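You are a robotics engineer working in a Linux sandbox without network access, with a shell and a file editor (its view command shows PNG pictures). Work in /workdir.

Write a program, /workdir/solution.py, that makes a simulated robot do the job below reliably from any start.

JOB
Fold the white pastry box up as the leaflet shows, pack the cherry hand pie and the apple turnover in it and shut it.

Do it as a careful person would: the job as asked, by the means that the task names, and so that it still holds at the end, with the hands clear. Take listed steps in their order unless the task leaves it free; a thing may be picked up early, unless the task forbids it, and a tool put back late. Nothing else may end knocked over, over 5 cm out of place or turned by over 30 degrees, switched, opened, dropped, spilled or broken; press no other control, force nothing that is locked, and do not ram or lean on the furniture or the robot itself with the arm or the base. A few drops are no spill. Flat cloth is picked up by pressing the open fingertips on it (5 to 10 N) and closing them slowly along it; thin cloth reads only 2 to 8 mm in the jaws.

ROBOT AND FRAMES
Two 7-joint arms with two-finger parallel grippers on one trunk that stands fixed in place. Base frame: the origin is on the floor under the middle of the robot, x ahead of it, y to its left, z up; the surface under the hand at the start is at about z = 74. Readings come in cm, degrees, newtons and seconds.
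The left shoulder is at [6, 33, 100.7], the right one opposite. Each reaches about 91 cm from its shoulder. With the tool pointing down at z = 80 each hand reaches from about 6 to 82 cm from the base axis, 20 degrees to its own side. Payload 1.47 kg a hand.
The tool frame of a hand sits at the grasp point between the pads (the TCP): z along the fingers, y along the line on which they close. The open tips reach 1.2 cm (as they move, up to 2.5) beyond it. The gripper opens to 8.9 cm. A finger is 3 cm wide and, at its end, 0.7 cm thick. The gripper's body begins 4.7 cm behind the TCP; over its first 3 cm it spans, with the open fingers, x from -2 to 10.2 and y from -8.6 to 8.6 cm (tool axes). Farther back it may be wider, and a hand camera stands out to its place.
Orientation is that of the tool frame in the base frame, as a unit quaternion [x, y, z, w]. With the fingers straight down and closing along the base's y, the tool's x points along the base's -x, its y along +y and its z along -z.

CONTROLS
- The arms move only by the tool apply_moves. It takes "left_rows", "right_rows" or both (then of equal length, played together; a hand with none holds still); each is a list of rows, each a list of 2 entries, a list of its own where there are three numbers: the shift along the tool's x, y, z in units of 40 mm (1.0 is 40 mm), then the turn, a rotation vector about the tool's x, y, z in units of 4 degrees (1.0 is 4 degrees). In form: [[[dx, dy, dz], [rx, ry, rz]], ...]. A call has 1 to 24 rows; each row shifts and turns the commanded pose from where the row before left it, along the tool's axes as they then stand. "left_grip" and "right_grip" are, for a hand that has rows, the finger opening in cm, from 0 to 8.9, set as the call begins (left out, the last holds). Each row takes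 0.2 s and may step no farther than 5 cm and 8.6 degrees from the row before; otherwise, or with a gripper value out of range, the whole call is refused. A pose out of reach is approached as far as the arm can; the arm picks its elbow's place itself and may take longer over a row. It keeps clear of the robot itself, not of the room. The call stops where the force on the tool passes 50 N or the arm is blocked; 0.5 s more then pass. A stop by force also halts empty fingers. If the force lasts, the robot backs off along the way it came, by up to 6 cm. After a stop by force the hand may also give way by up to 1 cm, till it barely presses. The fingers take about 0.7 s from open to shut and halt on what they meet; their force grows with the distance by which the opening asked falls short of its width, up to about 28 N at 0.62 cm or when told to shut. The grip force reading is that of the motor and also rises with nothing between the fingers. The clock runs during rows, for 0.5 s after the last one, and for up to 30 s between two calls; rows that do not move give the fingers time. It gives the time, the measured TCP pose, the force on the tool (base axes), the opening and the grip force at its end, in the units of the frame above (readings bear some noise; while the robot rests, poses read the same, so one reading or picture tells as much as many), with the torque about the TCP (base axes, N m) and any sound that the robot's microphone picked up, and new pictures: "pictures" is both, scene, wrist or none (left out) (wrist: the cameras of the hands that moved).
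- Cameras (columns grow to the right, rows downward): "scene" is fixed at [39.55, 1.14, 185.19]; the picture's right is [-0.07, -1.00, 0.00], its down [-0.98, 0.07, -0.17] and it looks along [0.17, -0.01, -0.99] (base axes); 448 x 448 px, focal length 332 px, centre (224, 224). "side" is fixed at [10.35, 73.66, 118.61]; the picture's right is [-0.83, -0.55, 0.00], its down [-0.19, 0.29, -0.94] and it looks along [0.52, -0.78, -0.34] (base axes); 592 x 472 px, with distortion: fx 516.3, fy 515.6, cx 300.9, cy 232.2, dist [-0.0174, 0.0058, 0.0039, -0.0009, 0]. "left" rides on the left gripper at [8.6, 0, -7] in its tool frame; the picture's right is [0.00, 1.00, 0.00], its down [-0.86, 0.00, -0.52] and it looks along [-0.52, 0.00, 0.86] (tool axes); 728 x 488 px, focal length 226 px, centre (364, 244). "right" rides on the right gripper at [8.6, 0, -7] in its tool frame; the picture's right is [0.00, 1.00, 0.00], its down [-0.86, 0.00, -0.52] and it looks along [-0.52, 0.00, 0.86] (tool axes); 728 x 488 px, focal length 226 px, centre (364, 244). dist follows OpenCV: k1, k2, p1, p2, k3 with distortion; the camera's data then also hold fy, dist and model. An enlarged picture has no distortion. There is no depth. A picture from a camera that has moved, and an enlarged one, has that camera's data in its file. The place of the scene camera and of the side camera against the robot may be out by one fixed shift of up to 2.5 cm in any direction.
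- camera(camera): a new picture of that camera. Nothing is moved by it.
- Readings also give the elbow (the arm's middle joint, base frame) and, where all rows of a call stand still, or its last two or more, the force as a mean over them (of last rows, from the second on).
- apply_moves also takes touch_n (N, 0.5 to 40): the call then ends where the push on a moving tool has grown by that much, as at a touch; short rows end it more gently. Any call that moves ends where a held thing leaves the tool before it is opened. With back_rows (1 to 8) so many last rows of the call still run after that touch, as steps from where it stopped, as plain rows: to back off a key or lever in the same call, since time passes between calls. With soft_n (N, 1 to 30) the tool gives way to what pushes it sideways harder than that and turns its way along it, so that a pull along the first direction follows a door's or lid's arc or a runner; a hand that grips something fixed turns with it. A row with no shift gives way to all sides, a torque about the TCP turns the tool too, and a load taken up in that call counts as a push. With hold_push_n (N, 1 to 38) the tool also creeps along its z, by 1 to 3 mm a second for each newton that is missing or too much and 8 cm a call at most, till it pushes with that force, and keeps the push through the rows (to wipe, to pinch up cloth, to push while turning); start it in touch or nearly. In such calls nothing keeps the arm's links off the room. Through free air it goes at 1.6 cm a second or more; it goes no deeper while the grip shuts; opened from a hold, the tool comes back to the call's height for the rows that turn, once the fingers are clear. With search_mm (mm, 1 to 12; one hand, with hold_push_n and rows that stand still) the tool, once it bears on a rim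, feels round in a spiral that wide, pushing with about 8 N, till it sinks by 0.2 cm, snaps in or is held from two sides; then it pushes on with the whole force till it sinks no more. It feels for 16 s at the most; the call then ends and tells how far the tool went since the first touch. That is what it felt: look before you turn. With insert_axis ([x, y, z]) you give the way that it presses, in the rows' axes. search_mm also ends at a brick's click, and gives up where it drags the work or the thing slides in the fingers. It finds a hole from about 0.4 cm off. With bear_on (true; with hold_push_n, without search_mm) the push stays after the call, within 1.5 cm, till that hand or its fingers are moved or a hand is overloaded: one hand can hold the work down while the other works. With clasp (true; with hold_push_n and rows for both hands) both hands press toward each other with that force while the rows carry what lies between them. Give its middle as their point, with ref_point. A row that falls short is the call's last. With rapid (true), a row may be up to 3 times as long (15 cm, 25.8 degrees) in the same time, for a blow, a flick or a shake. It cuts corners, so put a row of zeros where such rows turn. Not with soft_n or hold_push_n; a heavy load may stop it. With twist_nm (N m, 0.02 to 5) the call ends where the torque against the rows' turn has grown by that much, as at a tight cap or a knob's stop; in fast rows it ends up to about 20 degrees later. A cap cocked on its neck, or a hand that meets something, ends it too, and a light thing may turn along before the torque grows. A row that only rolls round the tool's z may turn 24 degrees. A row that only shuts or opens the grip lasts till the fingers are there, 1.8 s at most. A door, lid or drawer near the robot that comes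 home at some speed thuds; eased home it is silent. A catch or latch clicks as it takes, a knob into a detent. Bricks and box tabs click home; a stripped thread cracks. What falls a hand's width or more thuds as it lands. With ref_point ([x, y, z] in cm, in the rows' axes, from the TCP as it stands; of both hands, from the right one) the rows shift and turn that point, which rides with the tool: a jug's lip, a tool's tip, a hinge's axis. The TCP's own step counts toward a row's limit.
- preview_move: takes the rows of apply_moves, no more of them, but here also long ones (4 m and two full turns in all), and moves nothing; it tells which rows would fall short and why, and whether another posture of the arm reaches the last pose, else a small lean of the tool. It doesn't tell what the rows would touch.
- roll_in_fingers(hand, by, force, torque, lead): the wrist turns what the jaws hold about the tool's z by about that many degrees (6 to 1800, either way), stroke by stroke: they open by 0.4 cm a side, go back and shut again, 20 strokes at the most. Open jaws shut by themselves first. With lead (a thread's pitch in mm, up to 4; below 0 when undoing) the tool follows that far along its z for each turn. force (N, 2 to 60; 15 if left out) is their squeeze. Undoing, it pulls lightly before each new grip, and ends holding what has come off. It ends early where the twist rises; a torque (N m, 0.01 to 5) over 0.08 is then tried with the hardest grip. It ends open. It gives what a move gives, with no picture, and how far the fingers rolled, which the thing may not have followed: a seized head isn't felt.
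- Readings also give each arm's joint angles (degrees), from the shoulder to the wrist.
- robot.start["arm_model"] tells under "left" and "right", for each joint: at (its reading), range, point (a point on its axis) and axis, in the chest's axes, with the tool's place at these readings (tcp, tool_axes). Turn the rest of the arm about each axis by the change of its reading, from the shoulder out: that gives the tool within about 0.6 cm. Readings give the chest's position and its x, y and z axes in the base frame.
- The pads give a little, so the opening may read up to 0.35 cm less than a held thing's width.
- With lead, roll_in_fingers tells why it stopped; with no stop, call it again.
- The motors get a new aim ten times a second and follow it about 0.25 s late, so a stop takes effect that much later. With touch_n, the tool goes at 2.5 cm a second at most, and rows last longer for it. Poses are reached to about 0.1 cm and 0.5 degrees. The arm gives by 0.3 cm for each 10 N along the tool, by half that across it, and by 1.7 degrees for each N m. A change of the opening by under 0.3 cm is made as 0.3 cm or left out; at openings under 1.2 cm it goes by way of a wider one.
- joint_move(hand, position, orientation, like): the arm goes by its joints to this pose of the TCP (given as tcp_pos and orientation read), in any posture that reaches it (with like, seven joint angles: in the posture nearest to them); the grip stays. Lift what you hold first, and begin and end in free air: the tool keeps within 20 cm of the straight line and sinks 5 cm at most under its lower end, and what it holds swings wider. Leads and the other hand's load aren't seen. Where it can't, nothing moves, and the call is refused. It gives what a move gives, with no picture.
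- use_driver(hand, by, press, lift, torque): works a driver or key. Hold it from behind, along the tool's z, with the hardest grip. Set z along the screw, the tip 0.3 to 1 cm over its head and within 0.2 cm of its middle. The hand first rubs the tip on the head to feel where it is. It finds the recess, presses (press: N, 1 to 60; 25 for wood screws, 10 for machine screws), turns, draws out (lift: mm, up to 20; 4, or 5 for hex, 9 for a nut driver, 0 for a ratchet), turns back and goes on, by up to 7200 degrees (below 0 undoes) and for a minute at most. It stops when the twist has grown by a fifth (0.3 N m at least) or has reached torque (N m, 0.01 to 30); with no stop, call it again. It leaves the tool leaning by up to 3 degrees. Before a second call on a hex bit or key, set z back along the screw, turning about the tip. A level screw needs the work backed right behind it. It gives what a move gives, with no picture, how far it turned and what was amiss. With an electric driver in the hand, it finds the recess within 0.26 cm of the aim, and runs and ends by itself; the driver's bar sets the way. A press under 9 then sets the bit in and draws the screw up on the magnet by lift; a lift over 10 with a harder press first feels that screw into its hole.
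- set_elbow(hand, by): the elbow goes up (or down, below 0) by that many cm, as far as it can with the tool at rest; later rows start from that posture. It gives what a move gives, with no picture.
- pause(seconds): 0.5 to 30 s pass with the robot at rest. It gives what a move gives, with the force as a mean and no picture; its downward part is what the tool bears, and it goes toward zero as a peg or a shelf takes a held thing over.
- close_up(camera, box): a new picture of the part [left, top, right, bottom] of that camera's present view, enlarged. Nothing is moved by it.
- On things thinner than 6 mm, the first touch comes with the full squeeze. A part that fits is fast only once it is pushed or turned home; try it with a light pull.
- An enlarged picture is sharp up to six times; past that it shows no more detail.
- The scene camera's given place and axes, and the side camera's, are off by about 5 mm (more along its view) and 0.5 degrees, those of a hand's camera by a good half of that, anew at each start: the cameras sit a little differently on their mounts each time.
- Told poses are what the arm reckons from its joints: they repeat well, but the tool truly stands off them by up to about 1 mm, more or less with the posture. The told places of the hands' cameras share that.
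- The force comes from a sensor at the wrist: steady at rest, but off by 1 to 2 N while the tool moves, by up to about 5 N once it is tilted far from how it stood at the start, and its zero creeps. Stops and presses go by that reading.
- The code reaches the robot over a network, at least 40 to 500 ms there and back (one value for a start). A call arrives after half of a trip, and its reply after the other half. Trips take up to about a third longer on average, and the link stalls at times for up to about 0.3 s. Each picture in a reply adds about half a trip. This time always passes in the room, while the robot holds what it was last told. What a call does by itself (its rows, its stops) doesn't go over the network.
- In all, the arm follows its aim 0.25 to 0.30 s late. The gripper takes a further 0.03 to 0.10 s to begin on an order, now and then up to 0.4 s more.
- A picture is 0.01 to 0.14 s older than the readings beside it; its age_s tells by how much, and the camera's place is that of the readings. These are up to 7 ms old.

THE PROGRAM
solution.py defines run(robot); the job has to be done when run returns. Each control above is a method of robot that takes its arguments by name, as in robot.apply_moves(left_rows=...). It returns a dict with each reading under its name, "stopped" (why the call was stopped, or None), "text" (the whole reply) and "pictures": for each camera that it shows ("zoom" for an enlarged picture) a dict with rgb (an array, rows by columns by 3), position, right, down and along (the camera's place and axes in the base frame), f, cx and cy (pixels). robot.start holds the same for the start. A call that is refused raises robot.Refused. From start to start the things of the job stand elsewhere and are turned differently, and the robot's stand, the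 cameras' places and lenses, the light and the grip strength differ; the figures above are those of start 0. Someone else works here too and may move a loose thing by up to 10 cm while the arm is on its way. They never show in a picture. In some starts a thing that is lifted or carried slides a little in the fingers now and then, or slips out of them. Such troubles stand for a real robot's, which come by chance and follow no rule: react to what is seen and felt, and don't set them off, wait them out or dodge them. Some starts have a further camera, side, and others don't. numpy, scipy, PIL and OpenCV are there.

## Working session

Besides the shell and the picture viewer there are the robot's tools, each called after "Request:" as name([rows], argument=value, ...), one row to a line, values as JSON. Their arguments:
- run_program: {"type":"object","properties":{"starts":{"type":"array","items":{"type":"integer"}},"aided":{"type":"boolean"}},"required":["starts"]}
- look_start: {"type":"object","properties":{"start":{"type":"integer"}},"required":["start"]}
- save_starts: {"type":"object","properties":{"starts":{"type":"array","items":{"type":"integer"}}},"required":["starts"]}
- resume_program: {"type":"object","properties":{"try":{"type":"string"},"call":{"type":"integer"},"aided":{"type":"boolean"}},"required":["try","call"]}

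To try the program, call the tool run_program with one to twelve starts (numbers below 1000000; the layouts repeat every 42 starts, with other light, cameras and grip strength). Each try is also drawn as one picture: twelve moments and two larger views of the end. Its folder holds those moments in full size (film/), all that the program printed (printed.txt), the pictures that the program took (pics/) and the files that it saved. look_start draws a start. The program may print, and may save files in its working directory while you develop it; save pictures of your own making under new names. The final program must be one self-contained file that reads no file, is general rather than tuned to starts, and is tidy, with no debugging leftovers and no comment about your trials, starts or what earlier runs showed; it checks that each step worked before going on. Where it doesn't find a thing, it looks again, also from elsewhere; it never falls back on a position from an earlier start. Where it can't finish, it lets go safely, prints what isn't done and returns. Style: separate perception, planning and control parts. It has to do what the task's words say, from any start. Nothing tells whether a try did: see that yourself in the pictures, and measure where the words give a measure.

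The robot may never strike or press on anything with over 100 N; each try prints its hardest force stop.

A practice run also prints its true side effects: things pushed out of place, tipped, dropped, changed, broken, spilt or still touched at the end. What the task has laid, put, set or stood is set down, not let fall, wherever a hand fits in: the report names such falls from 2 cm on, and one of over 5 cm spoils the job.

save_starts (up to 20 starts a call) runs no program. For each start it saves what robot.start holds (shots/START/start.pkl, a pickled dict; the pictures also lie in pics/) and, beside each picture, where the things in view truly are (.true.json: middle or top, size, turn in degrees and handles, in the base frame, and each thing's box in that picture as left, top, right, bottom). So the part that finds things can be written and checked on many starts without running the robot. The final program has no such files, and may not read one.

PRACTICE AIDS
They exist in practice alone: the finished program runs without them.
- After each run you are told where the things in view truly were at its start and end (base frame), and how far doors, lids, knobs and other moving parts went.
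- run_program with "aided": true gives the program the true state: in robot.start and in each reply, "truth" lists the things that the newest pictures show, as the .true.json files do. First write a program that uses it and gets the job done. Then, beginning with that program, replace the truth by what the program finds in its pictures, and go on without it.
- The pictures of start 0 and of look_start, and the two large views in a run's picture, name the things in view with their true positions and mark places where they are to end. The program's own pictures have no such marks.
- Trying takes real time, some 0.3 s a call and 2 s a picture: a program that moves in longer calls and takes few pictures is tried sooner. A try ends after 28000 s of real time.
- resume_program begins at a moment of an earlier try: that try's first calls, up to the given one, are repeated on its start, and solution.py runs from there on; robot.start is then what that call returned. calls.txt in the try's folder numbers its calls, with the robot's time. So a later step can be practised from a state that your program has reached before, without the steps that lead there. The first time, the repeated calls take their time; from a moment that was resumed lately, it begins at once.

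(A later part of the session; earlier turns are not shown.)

Request:
run_program(starts=[4,18], aided=true)

```text
start 4: the program ran to its end; ended at 483 s after 213 calls; force stops 0; side effects: pie box front is still touched; pie box inner is still touched; picture: runs/035_start4/film.png
truly, at the start (base frame, cm): white pastry box middle [57.3, 5.6, 74.1], turned 1.0 degrees; cherry hand pie middle [65.4, 49.8, 75.0], turned 150.0 degrees; white pastry box inside top [57.3, 5.7, 74.2], turned 1.0 degrees; apple turnover middle [78.4, -24.9, 75.0], turned -129.0 degrees
truly, at the end (base frame, cm): white pastry box middle [62.2, -15.3, 74.2], turned -93.0 degrees; cherry hand pie middle [65.4, 49.8, 75.0], turned 150.0 degrees; white pastry box inside top [62.3, -15.3, 74.3], turned -93.0 degrees; apple turnover middle [78.6, -25.1, 75.0], turned -127.0 degrees; white pastry box inner wall middle [53.6, -15.0, 77.1], turned to 124.4 degrees (shut 90.0, open 0.0); white pastry box front wall middle [53.2, -14.9, 76.8], turned to 90.4 degrees (shut 90.0, open 0.0); white pastry box wall top middle [53.4, -15.0, 79.6], turned to 55.2 degrees (shut 90.0, open 0.0); white pastry box right front ear middle [53.1, -21.2, 76.8], turned to 90.0 degrees (shut 90.0, open 0.0); white pastry box left front ear middle [53.7, -8.8, 76.8], turned to 90.0 degrees (shut 90.0, open 0.0); white pastry box right side middle [61.7, -24.5, 76.9], turned to 89.0 degrees (shut 90.0, open 0.0); white pastry box left side middle [62.5, -6.2, 76.9], turned to 89.3 degrees (shut 90.0, open 0.0); white pastry box left back ear middle [71.7, -9.4, 77.0], turned to 79.2 degrees (shut 90.0, open 0.0); white pastry box right back ear middle [71.2, -22.1, 77.0], turned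 to 77.8 degrees (shut 90.0, open 0.0); white pastry box back wall middle [73.7, -15.8, 74.9], turned to 12.9 degrees (shut 90.0, open 0.0); white pastry box left lid wing middle [82.8, -5.3, 82.2], turned to 1.5 degrees (shut 90.0, open 0.0); white pastry box lid middle [82.1, -16.2, 81.9], turned to 34.4 degrees (shut 90.0, open 0.0)
truly, parts that move: white pastry box left lid wing turns from 90 (shut) to 0 (open) degrees: 0 at the start, 0 to 1.5 on the way, 1.5 at the end; white pastry box left back ear turns from 90 (shut) to 0 (open) degrees: 0 at the start, -33 to 149.1 on the way, 79.2 at the end; white pastry box lid turns from 90 (shut) to 0 (open) degrees: 0 at the start, -3.3 to 35.3 on the way, 34.4 at the end; white pastry box lid flap turns from 90 (shut) to 0 (open) degrees: 0 at the start, 0 to 0.5 on the way, 0.5 at the end; white pastry box back wall turns from 90 (shut) to 0 (open) degrees: -0 at the start, -9.5 to 19 on the way, 12.9 at the end; white pastry box right lid wing turns from 90 (shut) to 0 (open) degrees: 0 at the start, 0 to 1.3 on the way, 0.8 at the end; white pastry box left side turns from 90 (shut) to 0 (open) degrees: 0 at the start, 0 to 152.5 on the way, 89.3 at the end; white pastry box inner wall turns from 90 (shut) to 0 (open) degrees: -0 at the start, -0 to 143 on the way, 124.4 at the end
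== 0 finding the blank and the pastries @0
== 1 laying the blank at the table's edge @21 edge 36.4 table 74.00
[24] 52s (57.3,5.6,91) 
[31] 66s (48.9,-4.3,90) 
[34] 70s (48.9,-4.3,90) 
[41] 83s (47.8,-5.3,90) 
== 2 folding the sides up @41
[46] 93s (48.0,-5.3,90) 
[55] 118s (48.1,-5.1,89) 
[60] 128s (48.2,-5.4,89) 
[67] 148s (48.3,-5.6,89) FS=83 FFE=-21 FBE=-21
[73] 163s (48.5,-5.4,89) 
[80] 182s (48.7,-5.3,89) NS=82
== 3 turning the ears in @80
[86] 198s (48.7,-5.2,89) 
[92] 216s (48.7,-5.2,89) 
[98] 230s (48.9,-5.6,89) 
[104] 246s (49.1,-5.8,89) NS=74
[110] 262s (49.1,-5.9,89) FS=74
== 4 raising the front wall @110
[116] 275s (49.2,-5.7,89) 
[128] 302s (49.4,-5.6,89) 
[133] 313s (49.7,-6.0,89) 
[139] 330s (49.8,-6.2,89) FW=41
== 5 locking the inner wall @139
[148] 351s (49.9,-6.3,88) 
Trying again, as a move was stopped: stopped in row 2 (right hand): the held thing left the tool; the commanded pose is now the measured one.
[183] 421s (54.7,-5.5,88) NS=82 NFE=82 FFE=83 FW=50 IW=86
[188] 432s (55.0,-5.7,88) FS=84
Trying again, as a move was stopped: stopped in row 3 (right hand): the held thing left the tool; the commanded pose is now the measured one.
[203] 463s (53.3,-10.9,88) NS=89 FS=89 NFE=90 FFE=90 FW=90 WT=54 IW=126 BW=-10
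== 6 raising the back wall @203
[208] 474s (62.2,-15.3,-3) BW=12 LID=35
  !! 209 left hand out of reach, : row 7 (row 7: the arm is stretched; short by 1.0 cm and 2.0 degrees)
Trying again, as the left hand did not get where it was sent.
  !! 211 left hand out of reach, : row 1 (row 1: the arm is stretched; short by 1.0 cm and 0.0 degrees)
  !! 213 left hand out of reach, : row 1 (row 1: the arm is stretched; short by 1.0 cm and 0.0 degrees)
The hands are not clear, as the left hand did not get where it was sent.
STOPPED the left hand did not get where it was sent

start 18: the program ran to its end; ended at 395 s after 202 calls; force stops 0; side effects: none; picture: runs/035_start18/film.png
truly, at the start (base frame, cm): white pastry box middle [40.2, 2.7, 74.1], turned 165.0 degrees; cherry hand pie middle [67.1, 34.8, 75.0], turned -65.0 degrees; white pastry box inside top [40.2, 2.6, 74.2], turned 165.0 degrees; apple turnover middle [60.0, -39.1, 75.0], turned -112.0 degrees; white pastry box inner wall middle [44.8, 19.6, 74.1], turned to -0.0 degrees (shut 90.0, open 0.0); white pastry box wall top middle [44.0, 16.8, 74.1], turned to -0.0 degrees (shut 90.0, open 0.0); white pastry box front wall middle [43.3, 13.9, 74.1], turned to -0.0 degrees (shut 90.0, open 0.0); white pastry box left front ear middle [54.6, 10.9, 74.1], turned to -0.0 degrees (shut 90.0, open 0.0); white pastry box right front ear middle [31.9, 17.0, 74.1], turned to -0.0 degrees (shut 90.0, open 0.0); white pastry box left back ear middle [48.6, -11.6, 74.1], turned to 0.0 degrees (shut 90.0, open 0.0); white pastry box left side middle [51.6, -0.4, 74.1], turned to -0.0 degrees (shut 90.0, open 0.0); white pastry box left lid wing middle [44.7, -22.7, 74.1], turned to 0.0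 degrees (shut 90.0, open 0.0); white pastry box back wall middle [37.2, -8.6, 74.1], turned to -0.0 degrees (shut 90.0, open 0.0); white pastry box lid middle [34.3, -19.5, 74.1], turned to -0.0 degrees (shut 90.0, open 0.0); white pastry box right side middle [28.8, 5.7, 74.1], turned to -0.0 degrees (shut 90.0, open 0.0); white pastry box lid flap middle [31.4, -30.0, 74.1], turned to 0.0 degrees (shut 90.0, open 0.0)
truly, at the end (base frame, cm): white pastry box middle [40.9, 3.4, 74.1], turned 177.0 degrees; cherry hand pie middle [67.1, 34.8, 75.0], turned -65.0 degrees; white pastry box inside top [40.9, 3.3, 74.2], turned 177.0 degrees; apple turnover middle [60.0, -39.1, 75.0], turned -112.0 degrees; white pastry box inner wall middle [41.4, 14.1, 80.4], turned to 79.7 degrees (shut 90.0, open 0.0); white pastry box wall top middle [41.5, 16.0, 78.4], turned to 9.2 degrees (shut 90.0, open 0.0); white pastry box right front ear middle [34.8, 12.9, 77.2], turned to 80.9 degrees (shut 90.0, open 0.0); white pastry box front wall middle [41.4, 14.2, 76.2], turned to 49.7 degrees (shut 90.0, open 0.0); white pastry box left front ear middle [47.9, 12.3, 77.1], turned to 81.5 degrees (shut 90.0, open 0.0); white pastry box lid middle [39.8, -19.5, 74.2], turned to -2.0 degrees (shut 90.0, open 0.0); white pastry box right back ear middle [33.8, -5.6, 77.2], turned to 77.3 degrees (shut 90.0, open 0.0); white pastry box left back ear middle [47.1, -6.2, 77.1], turned to 77.6 degrees (shut 90.0, open 0.0); white pastry box back wall middle [40.3, -8.2, 74.2], turned to 1.6 degrees (shut 90.0, open 0.0); white pastry box right lid wing middle [28.9, -19.3, 74.2], turned to 0.1 degrees (shut 90.0, open 0.0); white pastry box right side middle [31.4, 3.9, 76.8], turned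 to 81.6 degrees (shut 90.0, open 0.0); white pastry box left lid wing middle [50.7, -20.4, 74.2], turned to 1.3 degrees (shut 90.0, open 0.0)
truly, parts that move: white pastry box inner wall turns from 90 (shut) to 0 (open) degrees: -0 at the start, -0 to 136.8 on the way, 79.7 at the end; white pastry box wall top turns from 90 (shut) to 0 (open) degrees: -0 at the start, -0.1 to 24.8 on the way, 9.2 at the end; white pastry box front wall turns from 90 (shut) to 0 (open) degrees: -0 at the start, -0 to 95 on the way, 49.7 at the end; white pastry box left front ear turns from 90 (shut) to 0 (open) degrees: -0 at the start, -30 to 143.4 on the way, 81.5 at the end; white pastry box right front ear turns from 90 (shut) to 0 (open) degrees: -0 at the start, -40.6 to 144.3 on the way, 80.9 at the end; white pastry box left back ear turns from 90 (shut) to 0 (open) degrees: 0 at the start, -30 to 147.6 on the way, 77.6 at the end; white pastry box left side turns from 90 (shut) to 0 (open) degrees: -0 at the start, -0 to 151.7 on the way, 82.5 at the end; white pastry box left lid wing turns from 90 (shut) to 0 (open) degrees: 0 at the start, 0 to 1.4 on the way, 1.3 at the end
== 0 finding the blank and the pastries @0
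== 1 laying the blank at the table's edge @21 edge 26.5 table 74.00
[24] 39s (42.8,2.3,-106) 
[31] 51s (38.8,1.2,-94) 
[34] 53s (38.8,1.2,-94) 
[41] 63s (38.0,1.0,-91) 
== 2 folding the sides up @41
[46] 71s (38.2,0.9,-91) 
[55] 92s (38.2,0.6,-90) 
[60] 100s (38.4,0.8,-90) 
[67] 117s (38.5,0.9,-90) FS=82 FFE=-21 FBE=-20
[73] 129s (38.6,0.8,-90) 
[80] 146s (38.9,0.6,-89) NS=83 NFE=-27 NBE=-27
== 3 turning the ears in @80
[86] 160s (38.9,0.6,-89) 
[92] 174s (38.9,0.6,-89) 
[98] 186s (39.1,0.9,-89) 
[104] 200s (39.1,1.0,-89) NS=74 NFE=76
[110] 214s (39.2,1.1,-89) FS=73 FFE=75
== 4 raising the front wall @110
[116] 224s (39.3,0.9,-89) 
[128] 248s (39.2,0.9,-89) 
[133] 257s (39.5,1.2,-89) 
[139] 272s (39.5,1.3,-89) FW=40
== 5 locking the inner wall @139
[148] 290s (39.5,1.5,-89) FW=41 WT=3
Trying again, as a move was stopped: stopped in row 5 (left hand): the held thing left the tool; the commanded pose is now the measured one.
[164] 325s (40.3,1.8,-92) NS=82 NFE=81 FFE=81 FW=49 IW=65
[169] 333s (40.4,2.1,-93) FS=82
Trying again, as a move was stopped: stopped in row 2 (left hand): the held thing left the tool; the commanded pose is now the measured one.
[183] 359s (40.5,2.3,-93) WT=9 IW=78
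[188] 368s (40.8,2.6,-93) 
Trying again, as a move was stopped: stopped in row 3 (left hand): the held thing left the tool; the commanded pose is now the measured one.
[202] 394s (40.9,3.4,-93) 
STOPPED the tabs do not click home
```

```bash
cd /workdir && ls -la . src dev && cat src/a_head.py src/b_control.py
```

```text
.:
total 100
drwxr-xr-x 10 agent agent  4096 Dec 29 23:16 .
drwxr-xr-x 22 root  root   4096 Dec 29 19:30 ..
drwxr-xr-x  2 agent agent  4096 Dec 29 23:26 __pycache__
drwxr-xr-x  2 agent agent  4096 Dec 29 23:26 dev
drwxr-xr-x  3 agent agent  4096 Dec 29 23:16 old
drwxr-xr-x  2 agent agent  4096 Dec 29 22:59 pics
drwxr-xr-x 38 agent agent  4096 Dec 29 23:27 runs
drwxr-xr-x 22 agent agent  4096 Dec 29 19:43 shots
-rw-r--r--  1 agent agent 59420 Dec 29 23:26 solution.py
drwxr-xr-x  2 agent agent  4096 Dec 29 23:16 src
drwxr-xr-x  3 agent agent  4096 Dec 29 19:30 start0

dev:
total 184
drwxr-xr-x  2 agent agent 4096 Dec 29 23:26 .
drwxr-xr-x 10 agent agent 4096 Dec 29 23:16 ..
-rw-r--r--  1 agent agent   45 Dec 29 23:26 aided.py
-rw-r--r--  1 agent agent 4591 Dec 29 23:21 dbg.py
-rw-r--r--  1 agent agent 4593 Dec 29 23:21 dry.py
-rw-r--r--  1 agent agent 1501 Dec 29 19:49 e1.py
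-rw-r--r--  1 agent agent 1916 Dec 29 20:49 e10.py
-rw-r--r--  1 agent agent 1021 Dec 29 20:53 e11.py
-rw-r--r--  1 agent agent  468 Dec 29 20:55 e12.py
-rw-r--r--  1 agent agent  892 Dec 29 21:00 e13.py
-rw-r--r--  1 agent agent  541 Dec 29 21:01 e14.py
-rw-r--r--  1 agent agent 2736 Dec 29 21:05 e15.py
-rw-r--r--  1 agent agent 2086 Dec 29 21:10 e16.py
-rw-r--r--  1 agent agent 1582 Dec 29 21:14 e17.py
-rw-r--r--  1 agent agent 1307 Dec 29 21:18 e18.py
-rw-r--r--  1 agent agent 1933 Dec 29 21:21 e19.py
-rw-r--r--  1 agent agent 1431 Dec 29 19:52 e2.py
-rw-r--r--  1 agent agent 2301 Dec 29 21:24 e20.py
-rw-r--r--  1 agent agent 1308 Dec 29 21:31 e21.py
-rw-r--r--  1 agent agent  634 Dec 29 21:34 e22.py
-rw-r--r--  1 agent agent 2798 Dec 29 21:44 e23.py
-rw-r--r--  1 agent agent 1255 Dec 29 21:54 e24.py
-rw-r--r--  1 agent agent 2551 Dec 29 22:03 e25.py
-rw-r--r--  1 agent agent 1073 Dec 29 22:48 e26.py
-rw-r--r--  1 agent agent 2198 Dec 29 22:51 e27.py
-rw-r--r--  1 agent agent 2019 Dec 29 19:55 e3.py
-rw-r--r--  1 agent agent 1252 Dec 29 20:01 e4.py
-rw-r--r--  1 agent agent  916 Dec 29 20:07 e5.py
-rw-r--r--  1 agent agent 1447 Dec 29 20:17 e6.py
-rw-r--r--  1 agent agent  858 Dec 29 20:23 e7.py
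-rw-r--r--  1 agent agent 2287 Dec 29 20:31 e8.py
-rw-r--r--  1 agent agent 2524 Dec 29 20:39 e9.py
-rw-r--r--  1 agent agent  809 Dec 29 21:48 h23.py
-rw-r--r--  1 agent agent 1550 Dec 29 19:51 kin.py
-rw-r--r--  1 agent agent 4184 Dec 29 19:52 lib0.py
-rw-r--r--  1 agent agent 2917 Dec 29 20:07 lib1.py
-rwxr-xr-x  1 agent agent  103 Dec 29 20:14 mk.sh
-rw-r--r--  1 agent agent 1182 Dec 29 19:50 mos.py
-rw-r--r--  1 agent agent  313 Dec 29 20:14 offline.py
-rw-r--r--  1 agent agent 1703 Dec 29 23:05 p1.py
-rw-r--r--  1 agent agent 1039 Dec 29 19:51 top.py
-rw-r--r--  1 agent agent  961 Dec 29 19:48 util.py
-rw-r--r--  1 agent agent  935 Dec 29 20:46 z.py

src:
total 72
drwxr-xr-x  2 agent agent  4096 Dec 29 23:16 .
drwxr-xr-x 10 agent agent  4096 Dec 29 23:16 ..
-rw-r--r--  1 agent agent  5335 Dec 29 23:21 a_head.py
-rw-r--r--  1 agent agent  6668 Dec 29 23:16 b_control.py
-rw-r--r--  1 agent agent 12769 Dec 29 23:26 d_plan.py
-rw-r--r--  1 agent agent 30012 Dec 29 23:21 e_job.py
"""Fold the pastry box as the leaflet shows, pack both pastries and shut it.

The file has five parts: geometry, control of the arms, perception, planning
of the finger paths, and the job itself.  Lengths are in cm, angles in degrees.
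"""
from collections import namedtuple

import cv2
import numpy as np
from scipy import ndimage
from scipy.spatial.transform import Rotation


class Trouble(Exception):
    """A step cannot be done or did not work."""


# ======================================================================
# Geometry
# ======================================================================

UP = np.array([0.0, 0.0, 1.0])
AHEAD = np.array([1.0, 0.0, 0.0])
TABLE_HEIGHT = 74.0

# The shut fingers form a blade; its end lies this far beyond the TCP.
TIP = 2.45
BLADE_HALF_WIDTH = 1.5
FINGER_THICKNESS = 0.65

# The blank, in its own frame: u across it, v from the front wall to the lid.
CARD = 0.16
HALF_U, HALF_V = 9.1, 8.97
SIDE_HEIGHT, WALL_HEIGHT = 5.45, 5.4
EAR_V, EAR_LENGTH = 8.71, 5.85
RIM, INNER_HEIGHT = 0.48, 5.3
LID_LENGTH, LID_HALF_U = 17.2, 8.75
WING_HEIGHT, FLAP_HEIGHT = 4.7, 4.6
LID_V = HALF_V + WALL_HEIGHT
FLAP_V = LID_V + LID_LENGTH

NEAR, FAR = -1, 1
FRONT, BACK = -1, 1
SIDE = {NEAR: "near side", FAR: "far side"}
WING = {NEAR: "near wing", FAR: "far wing"}
EAR = {(NEAR, FRONT): "near front ear", (FAR, FRONT): "far front ear",
       (NEAR, BACK): "near back ear", (FAR, BACK): "far back ear"}
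CREASES = [*SIDE.values(), *EAR.values(), "front wall", "rim", "inner wall",
           "back wall", "lid", "flap", *WING.values()]

PIE, TURNOVER = "cherry hand pie", "apple turnover"
ARC = np.radians(np.linspace(0.0, 180.0, 13))
OUTLINES = {PIE: np.stack([4.65 * np.cos(ARC), 4.9 * np.sin(ARC) - 2.45], axis=1),
            TURNOVER: np.array([(4.75, -2.0), (0.4, 2.55), (-0.4, 2.55), (-4.75, -2.0), (-4.4, -2.55), (4.4, -2.55)])}


def unit(vector):
    vector = np.asarray(vector, float)
    return vector / np.linalg.norm(vector)


def level(vector):
    return np.array([vector[0], vector[1], 0.0])


def sind(angle):
    return np.sin(np.radians(angle))


def cosd(angle):
    return np.cos(np.radians(angle))


def wrap(angle):
    return (angle + 180.0) % 360.0 - 180.0


def bearing(vector):
    return np.degrees(np.arctan2(vector[1], vector[0]))


def compass(angle):
    return np.array([cosd(angle), sind(angle), 0.0])


def turn(axis, angle):
    return Rotation.from_rotvec(unit(axis) * np.radians(angle)).as_matrix()


def rotvec(first, second):
    """The turn from one orientation to another, in the axes of the first."""
    return np.degrees(Rotation.from_matrix(first.T @ second).as_rotvec())


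def aim(fingers, camera):
    """Tool axes with the fingers along one direction and the camera on the side of another."""
    z = unit(fingers)
    x = unit(np.asarray(camera, float) - z * np.dot(camera, z))
    return np.stack([x, np.cross(z, x), z], axis=1)


def leaning(away, tilt):
    """The way the fingers point when the hand leans off to one side."""
    return -UP * cosd(tilt) - unit(away) * sind(tilt)


def pose_at(point, axes, spot=(0.0, 0.0, TIP)):
    """The tool pose that puts a spot of the tool (tool axes) on a point."""
    return np.asarray(point, float) - axes @ np.asarray(spot, float), axes


def shifted(pose, shift):
    return pose[0] + np.asarray(shift, float), pose[1]


def swung(pose, point, axis, angle):
    """A pose after a turn about a line."""
    rotation = turn(axis, angle)
    return point + rotation @ (pose[0] - point), rotation @ pose[1]


class Box:
    """Where the box lies and how far each crease is folded.

    Its u axis points away from the robot, v to the lid and w up from the table.
    """

    def __init__(self, origin, heading, angles=None):
        self.origin = np.array(origin, float)
        self.heading = wrap(heading)
        self.angles = dict(angles or dict.fromkeys(CREASES, 0.0))
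        self.sense = 1 if self.heading > 0 else -1
        self.v = compass(heading)
        self.u = self.sense * np.cross(self.v, UP)
        self.axes = np.stack([self.u, self.v, UP], axis=1)

    def at(self, u, v, w=0.0):
        return self.origin + self.along(u, v, w)

    def along(self, u, v, w=0.0):
        return self.axes @ np.array([u, v, w], float)

    def rising(self, angle):
        """The direction of a panel that has turned up from v by an angle."""
        return self.along(0.0, cosd(angle), sind(angle))

    def local(self, points):
        return (np.asarray(points, float) - self.origin) @ self.axes

    def towards(self, goal, share=1.0):
        """This box, moved a share of the way to where another lies."""
        return Box(self.origin + share * (goal.origin - self.origin),
                   self.heading + share * wrap(goal.heading - self.heading), self.angles)

    def offset(self, other):
        """How far and by what angle another box lies from this one."""
        return np.linalg.norm(level(other.origin - self.origin)), abs(wrap(other.heading - self.heading))


class Pastry(namedtuple("Pastry", "name centre direction")):
    """A pastry on the table; its straight side runs along `direction`, with the rest of it to the left."""

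    @property
    def outline(self):
        return self.centre + OUTLINES[self.name] @ np.array([self.direction, np.cross(UP, self.direction)])


# ======================================================================
# Control
# ======================================================================

STILL = [[0.0, 0.0, 0.0], [0.0, 0.0, 0.0]]
MAX_ROWS = 24
FAST, STEADY, SLOW = 4.5, 1.3, 0.6


class Arm:
    """One arm: its readings, and moves given as tool poses in the base frame."""

    def __init__(self, body, name, side):
        self.body, self.name, self.side = body, name, side
        self.shoulder = np.array([6.0, 33.0 * side, 100.7])

    def reading(self, key):
        return self.body.readings[f"{self.name}_{key}"]

    @property
    def pose(self):
        return (np.array(self.reading("tcp_pos"), float),
                Rotation.from_quat(self.reading("orientation")).as_matrix())

    @property
    def tip(self):
        position, axes = self.pose
        return position + TIP * axes[:, 2]

    @property
    def force(self):
        return np.array(self.reading("ft_force"), float)

    @property
    def gap(self):
        return self.reading("finger_gap")

    @property
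    def squeeze(self):
        return self.reading("grasp_force")

    def reach(self, point):
        """The level distance of a point from the shoulder."""
        return np.linalg.norm(level(point - self.shoulder))

    def twist(self, position, axes):
        """How far the camera is turned from the way in which the arm reaches out."""
        upright = Rotation.align_vectors([-UP], [axes[:, 2]])[0].as_matrix()
        return wrap(bearing(upright @ axes[:, 0]) - bearing(position - 20.0 * axes[:, 2] - self.shoulder))

    def glide(self, start, goal):
        """A straight way between two poses on which the wrist turns clear of its stop."""
        wrist = self.side * self.reading("joint angles")[6]
        twists = [wrist + wrap(self.twist(*start) - wrist), self.twist(*goal)]
        count = 1 + int(max(np.linalg.norm(goal[0] - start[0]) / 13.0, abs(twists[1] - twists[0]) / 24.0))
        path = []
        for share in np.arange(1, count) / count:
            position = (1 - share) * start[0] + share * goal[0]
            axes = aim((1 - share) * start[1][:, 2] + share * goal[1][:, 2], AHEAD)
            miss = (1 - share) * twists[0] + share * twists[1] - self.twist(position, axes)
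            path.append((position, axes @ turn(UP, -miss)))
        return path + [goal]

    def route(self, goal, height):
        """A way to a pose by way of a safe height."""
        rise, fall = (shifted(pose, max(0.0, height - pose[0][2]) * UP) for pose in (self.pose, goal))
        return [rise, *self.glide(rise, fall), goal]

    def move(self, path, step=FAST, grip=None, **options):
        """Follow a pose or a list of poses.  Returns whether a touch ended the move."""
        path = [path] if isinstance(path, tuple) else path
        return self.body.move({self: path}, step, {self: grip}, **options)

    def shift(self, shift, step=FAST, **options):
        return self.move(shifted(self.pose, shift), step, **options)

    def travel(self, goal, height, grip=None):
        """Go to a pose through free air; the last bit is slow and straight down."""
        self.move(self.route(shifted(goal, 1.5 * UP), height), grip=grip)
        self.move(goal, SLOW)

    def stay(self, rows=1, grip=None, **options):
        """Stand still for some rows, to work the fingers or to press."""
        if grip is not None:
            options[f"{self.name}_grip"] = grip
        self.body.call("apply_moves", **{f"{self.name}_rows": [STILL] * rows}, **options)

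    def bear(self, force):
        """Press on what lies just under the fingers, and stay pressing."""
        self.stay(4, hold_push_n=force, bear_on=True)


class Body:
    """The robot: its two arms, its cameras and its newest readings."""

    def __init__(self, robot):
        self.robot = robot
        self.readings = dict(robot.start)
        self.clicks = 0
        self.left, self.right = Arm(self, "left", 1), Arm(self, "right", -1)
        self.arms = (self.left, self.right)

    def call(self, control, **arguments):
        try:
            reply = getattr(self.robot, control)(**arguments)
        except self.robot.Refused as refusal:
            raise Trouble(f"the robot refused a call: {refusal}") from refusal
        self.readings.update(reply)
        self.clicks += sum(line.count("click") for line in reply["text"].splitlines() if line.startswith("heard"))
        return reply

    def picture(self, camera):
        return self.call("camera", camera=camera)["pictures"][camera]

    @staticmethod
    def rows_along(paths, step):
        """Rows for each arm that lead through its poses, all arms in step."""
        count = max(len(path) for path in paths.values())
        rows = {arm: [] for arm in paths}
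        now = {arm: arm.pose for arm in paths}
        for index in range(count):
            goals = {arm: path[min(index, len(path) - 1)] for arm, path in paths.items()}
            legs = {arm: (goals[arm][0] - now[arm][0], rotvec(now[arm][1], goals[arm][1])) for arm in paths}
            parts = int(np.ceil(max(max(np.linalg.norm(shift) / step, np.linalg.norm(spin) / 8.4)
                                    for shift, spin in legs.values()) - 0.01))
            for arm, (shift, spin) in legs.items():
                for part in range(parts):
                    axes = now[arm][1] @ Rotation.from_rotvec(np.radians(spin) * part / parts).as_matrix()
                    rows[arm].append([(axes.T @ shift / parts / 4.0).tolist(), (spin / parts / 4.0).tolist()])
            if parts:
                now = goals
        return rows

    def move(self, paths, step=FAST, grips=None, settle=0, **options):
        """Move one arm or both.  Returns whether a touch ended the move."""
        rows = {arm: steps + [STILL] * settle or [STILL] for arm, steps in self.rows_along(paths, step).items()}
        for first in range(0, len(next(iter(rows.values()))), MAX_ROWS):
            arguments = {f"{arm.name}_rows": steps[first:first + MAX_ROWS] for arm, steps in rows.items()}
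            arguments.update({f"{arm.name}_grip": gap for arm, gap in (grips or {}).items() if gap is not None})
            stopped = self.call("apply_moves", **arguments, **options)["stopped"]
            if stopped and "as much as was asked" in stopped:
                return True
            if stopped:
                raise Trouble(f"a move was stopped: {stopped}")
        for arm, path in paths.items():
            if "hold_push_n" not in options and np.linalg.norm(arm.pose[0] - path[-1][0]) > 2.0:
                raise Trouble(f"the {arm.name} hand did not get where it was sent")
        return False
```

```bash
cd /workdir && cat src/d_plan.py
```

```text
# ======================================================================
# Planning
# ======================================================================

Stations = namedtuple("Stations", "tray lid packing")

UPRIGHT_REACH = 68.5
SLOT_U, SLOT_V = 3.6, -0.8


def plan_stations(edge, table, sense):
    """Where the box lies while the tray is folded, while the lid is lifted, and from then on.

    At the first two the near panels hang over the table's edge, so that a finger
    gets under them.  The nearer the edge is, the farther the lid has to lie from
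    the shoulder of the hand that lifts it.
    """
    def station(x, y, heading=90.0):
        return Box((x, sense * y, table), sense * heading)

    return Stations(tray=station(edge + 10.8, np.interp(edge, [27.0, 42.0], [-1.0, -8.0])),
                    lid=station(edge + 9.8, np.interp(edge, [27.0, 32.0, 37.0, 42.0], [-37.0, -33.0, -25.0, -12.0])),
                    packing=station(edge + np.interp(edge, [34.0, 42.0], [12.5, 10.5]),
                                    np.interp(edge, [27.0, 42.0], [-10.0, 3.0]),
                                    np.interp(edge, [36.0, 42.0], [90.0, 95.0])))


def blank_areas(box):
    """Rectangles (box, u range, v range) that cover the flat blank."""
    return [(box, (-14.6, 14.6), (-14.6, 14.6)), (box, (-13.5, 13.5), (14.6, 31.5)), (box, (-8.7, 8.7), (-20.2, 36.2))]


def work_areas(blank, stations):
    """Rectangles on the table over which the card or the fingers pass."""
    areas = [area for share in np.linspace(0.2, 1.0, 5) for area in blank_areas(blank.towards(stations.tray, share))]
    areas += [(stations.tray, (-15.0, 19.0), (-14.0, 14.0)), (stations.tray, (-3.0, 3.0), (-26.0, 0.0))]
    return areas + lid_areas(stations.tray, stations)


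def lid_areas(box, stations):
    """Rectangles over which the card or the fingers pass once the tray is folded."""
    places = [box.towards(stations.lid, 0.5), stations.lid, stations.lid.towards(stations.packing, 0.5), stations.packing]
    areas = [area for place in places
             for area in ((place, (-9.5, 9.5), (-11.0, 36.2)), (place, (-13.5, 13.5), (15.0, 31.5)))]
    return areas + [(stations.packing, (0.0, 16.0), (25.0, 36.0)), (stations.packing, (-3.0, 3.0), (-26.0, 43.0))]


def clearance(points, areas):
    """How far some points stay from the nearest of some rectangles."""
    gaps = []
    for box, across, along in areas:
        u, v, _ = box.local(points).T
        gaps.append(np.hypot(u - np.clip(u, *across), v - np.clip(v, *along)).min())
    return min(gaps)


def parking_spot(arm, pastry, areas, edge):
    """The nearest spot in reach that is clear of the work and of the things at the back of the table."""
    room = np.array([(x, y, 0.0) for x in (-2.6, 2.6) for y in (-4.8, 0.0, 4.8)])
    spots = [np.array([edge + depth, arm.side * y, pastry.centre[2]])
             for depth in np.arange(8.0, 33.1, 1.0) for y in np.arange(20.0, 50.1, 2.0)]
    best = max((spot for spot in spots if arm.reach(spot) < UPRIGHT_REACH - 0.5),
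               key=lambda spot: (min(clearance(spot + room, areas), 3.0), -np.linalg.norm(spot - pastry.centre)))
    return Pastry(pastry.name, best, np.cross(UP, AHEAD))


def drag_spots(blank, goal, front, rear, edge):
    """For each hand a spot on the blank that it can press on all the way to the goal."""
    def usable(arm, spot):
        return all(point[0] > edge + 3.0 and arm.reach(point) < UPRIGHT_REACH
                   for point in (blank.at(*spot), goal.at(*spot)))

    choices = {front: [(u, v) for v in (-17.0, -12.0, -7.0) for u in (0.0, -6.0, 6.0)],
               rear: [(u, v) for v in (27.0, 22.0, 17.0) for u in (0.0, 6.0, -6.0)]}
    spots = {arm: next((spot for spot in options if usable(arm, spot)), None) for arm, options in choices.items()}
    if None in spots.values():
        raise Trouble("the blank lies out of reach")
    return spots


def sweep(first, last, step):
    return np.linspace(first, last, int(np.ceil(abs(last - first) / step)) + 1)


def survey_pose(arm, y=27.0):
    """A pose from which a hand's camera sees its half of the table."""
    return np.array([45.0, arm.side * y, 112.0]), aim(leaning(-AHEAD, 24.0), AHEAD)


def look_pose(box, v, height):
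    """A pose from which a hand's camera sees the whole width of the box."""
    return box.at(-1.6, v, height), aim(-UP, box.u)


def peer_pose(arm, point, distance=16.0):
    """A pose with the fingers pointing at a spot on the table."""
    outward = unit(level(point - arm.shoulder))
    fingers = leaning(-outward, np.interp(arm.reach(point), [62.0, 88.0], [0.0, 35.0]))
    return point - distance * fingers, aim(fingers, outward)


def fold_pose(hinge, inward, length, angle, tilt, camera, depth=1.5, floor=None):
    """The tool pose that holds a panel at an angle with the blade's narrow side.

    The panel turns about a level crease through `hinge`, towards `inward`.  Its
    edge rests on the blade `depth` above the end till the panel lies along the
    blade; from there on the blade's corner bears on its face.  `camera` is +1
    if the camera leads and -1 if it trails.  The blade stays above `floor`.
    """
    panel = -inward * cosd(angle) + UP * sind(angle)
    outside = -inward * sind(angle) - UP * cosd(angle)
    fingers = leaning(-inward, tilt)
    corner = hinge + length * panel + CARD / 2 * outside
    if angle >= 90 - tilt:
        corner = corner - depth * panel
    elif floor is None:
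        corner = corner + depth * fingers
    else:
        corner = corner + min(depth, (corner[2] - floor - 2 * BLADE_HALF_WIDTH * sind(tilt)) / cosd(tilt)) * fingers
    return pose_at(corner, aim(fingers, camera * inward), (camera * BLADE_HALF_WIDTH, 0.0, TIP))


def blank_lift_pose(box, angle):
    """The blade under the near edge of the blank, which turns about the far side's crease."""
    pose = fold_pose(box.at(HALF_U, 4.0, CARD / 2), box.u, 2 * HALF_U + SIDE_HEIGHT, angle, 20.0, 1, 1.8)
    return shifted(pose, 0.15 * box.u)


def side_pose(box, side, angle):
    """The blade against a side wall."""
    hinge = box.at(side * HALF_U, -4.0 * side, CARD / 2)
    if side == FAR:
        return fold_pose(hinge, -box.u, SIDE_HEIGHT, angle, 0.0, -1, floor=box.origin[2] + 0.2)
    return shifted(fold_pose(hinge, box.u, SIDE_HEIGHT, angle, 20.0, 1), 0.15 * (angle < 62) * box.u)


def ear_pose(box, side, end, angle):
    """The blade against an ear, along the ear's crease."""
    outward, onward, slope = side * box.u, end * box.v, box.angles[SIDE[side]]
    crease = outward * cosd(slope) + UP * sind(slope)
    inward = -outward * sind(slope) + UP * cosd(slope)
    ear = onward * cosd(angle) + inward * sind(angle)
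    outside = onward * sind(angle) - inward * cosd(angle)
    axes = aim(-crease, box.u)
    reach = BLADE_HALF_WIDTH * abs(outside @ axes[:, 0]) + 1.2 * abs(outside @ axes[:, 1])
    root = box.at(side * HALF_U, end * EAR_V, CARD / 2)
    return pose_at(root + 3.0 * crease + 3.6 * ear + (reach + CARD / 2) * outside, axes)


def side_grip(box):
    """The jaws astride the near side, and the way up that side."""
    slope = box.angles[SIDE[NEAR]]
    upward = box.along(-cosd(slope), 0.0, sind(slope))
    return (box.at(-HALF_U, 3.0) + 4.2 * upward, aim(-upward * cosd(25.0) - box.v * sind(25.0), box.v)), upward


def front_wall_pose(box, angle):
    """The blade against the end of the front wall, while the inner wall is still in line with it."""
    return fold_pose(box.at(0.0, -HALF_V, CARD / 2), box.v, 11.0, angle, 20.0, -1, 1.8, box.origin[2] + 0.2)


def inner_wall_grip(box, front, bend, distance=5.6):
    """The jaws astride the inner wall, which is bent against the front wall."""
    point = box.at(0.0, -HALF_V, CARD / 2)
    for length, angle in ((WALL_HEIGHT, front), (RIM, front + bend / 2), (distance, front + bend)):
        point = point + length * box.rising(180.0 - angle)
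    return point, aim(leaning(-box.v, 90.0 - front - bend), box.u)


def jaw_pose(box, finger, v, w, gap, tilt=0.0, u=0.0):
    """Open jaws across the front wall, with the inner (+1) or outer (-1) finger's end at a place."""
    axes = aim(leaning(-box.v, tilt), box.u)
    return pose_at(box.at(u, v, w), axes, (0.0, finger * np.sign(axes[:, 1] @ box.v) * gap / 2, TIP))


def tray_grip(box):
    """The jaws astride the locked front wall."""
    return box.at(0.0, -HALF_V + RIM / 2, 5.0), aim(-UP, box.u)


def lid_point(box, slope, u, v, above=0.0):
    """A point of the lid while it is in line with the back wall."""
    return box.at(u, HALF_V, CARD / 2) + (v - HALF_V) * box.rising(slope) + above * box.rising(slope + 90.0)


def lid_lift_pose(box, slope):
    """The blade under the front edge of the near wing, which hangs over the table's edge."""
    away, tilt = box.along(-0.34, 0.94), 38.0
    axes = aim(leaning(away, tilt), -away)
    share = np.clip((slope - (78.0 - tilt)) / 12.0, 0.0, 1.0)
    beyond = (1 - share) * axes[:, 2] + share * unit(0.3 * box.u - box.rising(slope))
    return pose_at(lid_point(box, slope, -12.4, 29.7, -CARD / 2) + 2.0 * beyond, axes, (BLADE_HALF_WIDTH, 0.0, TIP))


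def lid_press_pose(box, slope, u):
    """The blade on the inside of the lid."""
    axes = aim(leaning(-box.v, 20.0), box.u)
    spot = (0.0, -FINGER_THICKNESS * np.sign(axes[:, 1] @ box.v), TIP)
    return pose_at(lid_point(box, slope, u, 19.0, 0.1), axes, spot)


def wing_pose(box, side, angle):
    """The blade against a wing of the lid, which lies flat on the table."""
    tilt = np.interp(angle, [60.0, 130.0], [22.0, 0.0])
    floor = box.origin[2] + 0.15 if side == FAR else None
    hinge = box.at(side * LID_HALF_U, 27.0, CARD / 2)
    return fold_pose(hinge, -side * box.u, WING_HEIGHT, angle, tilt, -side, 1.6, floor)


def flap_pose(box, angle):
    """The blade against the flap of the lid, which lies flat on the table."""
    return fold_pose(box.at(0.0, FLAP_V, CARD / 2), -box.v, FLAP_HEIGHT, angle, 25.0, 1, 1.6, box.origin[2] + 0.15)


def lid_end_pose(box, slope):
    """The blade under the end of the lid."""
    hinge = box.at(0.0, HALF_V, CARD / 2)
    return fold_pose(hinge, -box.v, FLAP_V - HALF_V, slope, 45.0, 1, 1.0, box.origin[2] + 0.3)


def lid_face_pose(box, back, lid, distance, tilt):
    """The blade's corner on the outside of the lid."""
    slope = back + lid
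    point = (box.at(0.0, HALF_V, CARD / 2) + WALL_HEIGHT * box.rising(back) + distance * box.rising(slope)
             + CARD / 2 * box.rising(slope - 90.0))
    return pose_at(point, aim(leaning(box.v, tilt), -box.v), (BLADE_HALF_WIDTH, 0.0, TIP))


def tuck_pose(box, lid, flap):
    """The blade's corner on the outside of the flap, with the back wall upright."""
    point = (box.at(0.0, HALF_V, CARD / 2 + WALL_HEIGHT) + LID_LENGTH * box.rising(90.0 + lid)
             + 1.8 * box.rising(90.0 + lid + flap) + CARD / 2 * box.rising(lid + flap))
    return pose_at(point, aim(leaning(-box.v, 20.0), -box.v), (-BLADE_HALF_WIDTH, 0.0, TIP))


def backstop_pose(box, end):
    """The blade's corner against the outside of the front or back wall."""
    height, tilt = (3.0, 40.0) if end == FRONT else (4.3, 25.0)
    camera = -box.v
    return pose_at(box.at(0.0, end * (HALF_V + 0.17), height), aim(leaning(end * box.v, tilt), camera),
                   (end * BLADE_HALF_WIDTH, 0.0, TIP))


def pastry_grip(arm, pastry, twist=0.0):
    """The jaws astride a pastry, with the wrist as near to a twist as its stop allows."""
    poses = [(pastry.centre + 2.6 * UP, aim(-UP, sign * pastry.direction)) for sign in (1, -1)]
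    return min(poses, key=lambda pose: abs(arm.twist(*pose) - np.clip(twist, -55.0, 55.0)))


def rake_path(arm, pastry):
    """Two poses between which the parted fingers draw a far pastry into reach."""
    outward = unit(level(pastry.centre - arm.shoulder))
    behind = pastry.centre + (np.max((pastry.outline - pastry.centre) @ outward) + 1.4) * outward
    tilt = np.interp(arm.reach(behind), [75.0, 86.0, 90.0], [25.0, 48.0, 60.0])
    start = pose_at(behind + 0.7 * UP, aim(leaning(-outward, tilt), outward), (-BLADE_HALF_WIDTH, 0.0, TIP))
    return start, shifted(start, -(arm.reach(pastry.centre) - UPRIGHT_REACH + 5.0) * outward)


def way_into(box, start, slot):
    """Points over the table from a pastry to its slot, round the upright lid, and how many of them lie low."""
    u, v, _ = box.local(start)
    if max(abs(u), abs(v)) < HALF_U + 7.0 and v < HALF_V:
        return [start, slot], 1
    if v > 8.0:
        low = [box.at(17.2, v)] if u < 17.2 and v > 21.0 else []
        return [start, *low, box.at(17.2, 8.0), box.at(14.8, 1.8), box.at(8.8, SLOT_V), slot], 2 + len(low)
    share = (HALF_U + 7.0) / max(abs(u), abs(v))
    return [start, box.at(share * u, min(share * v, 1.8)), slot], 2
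```

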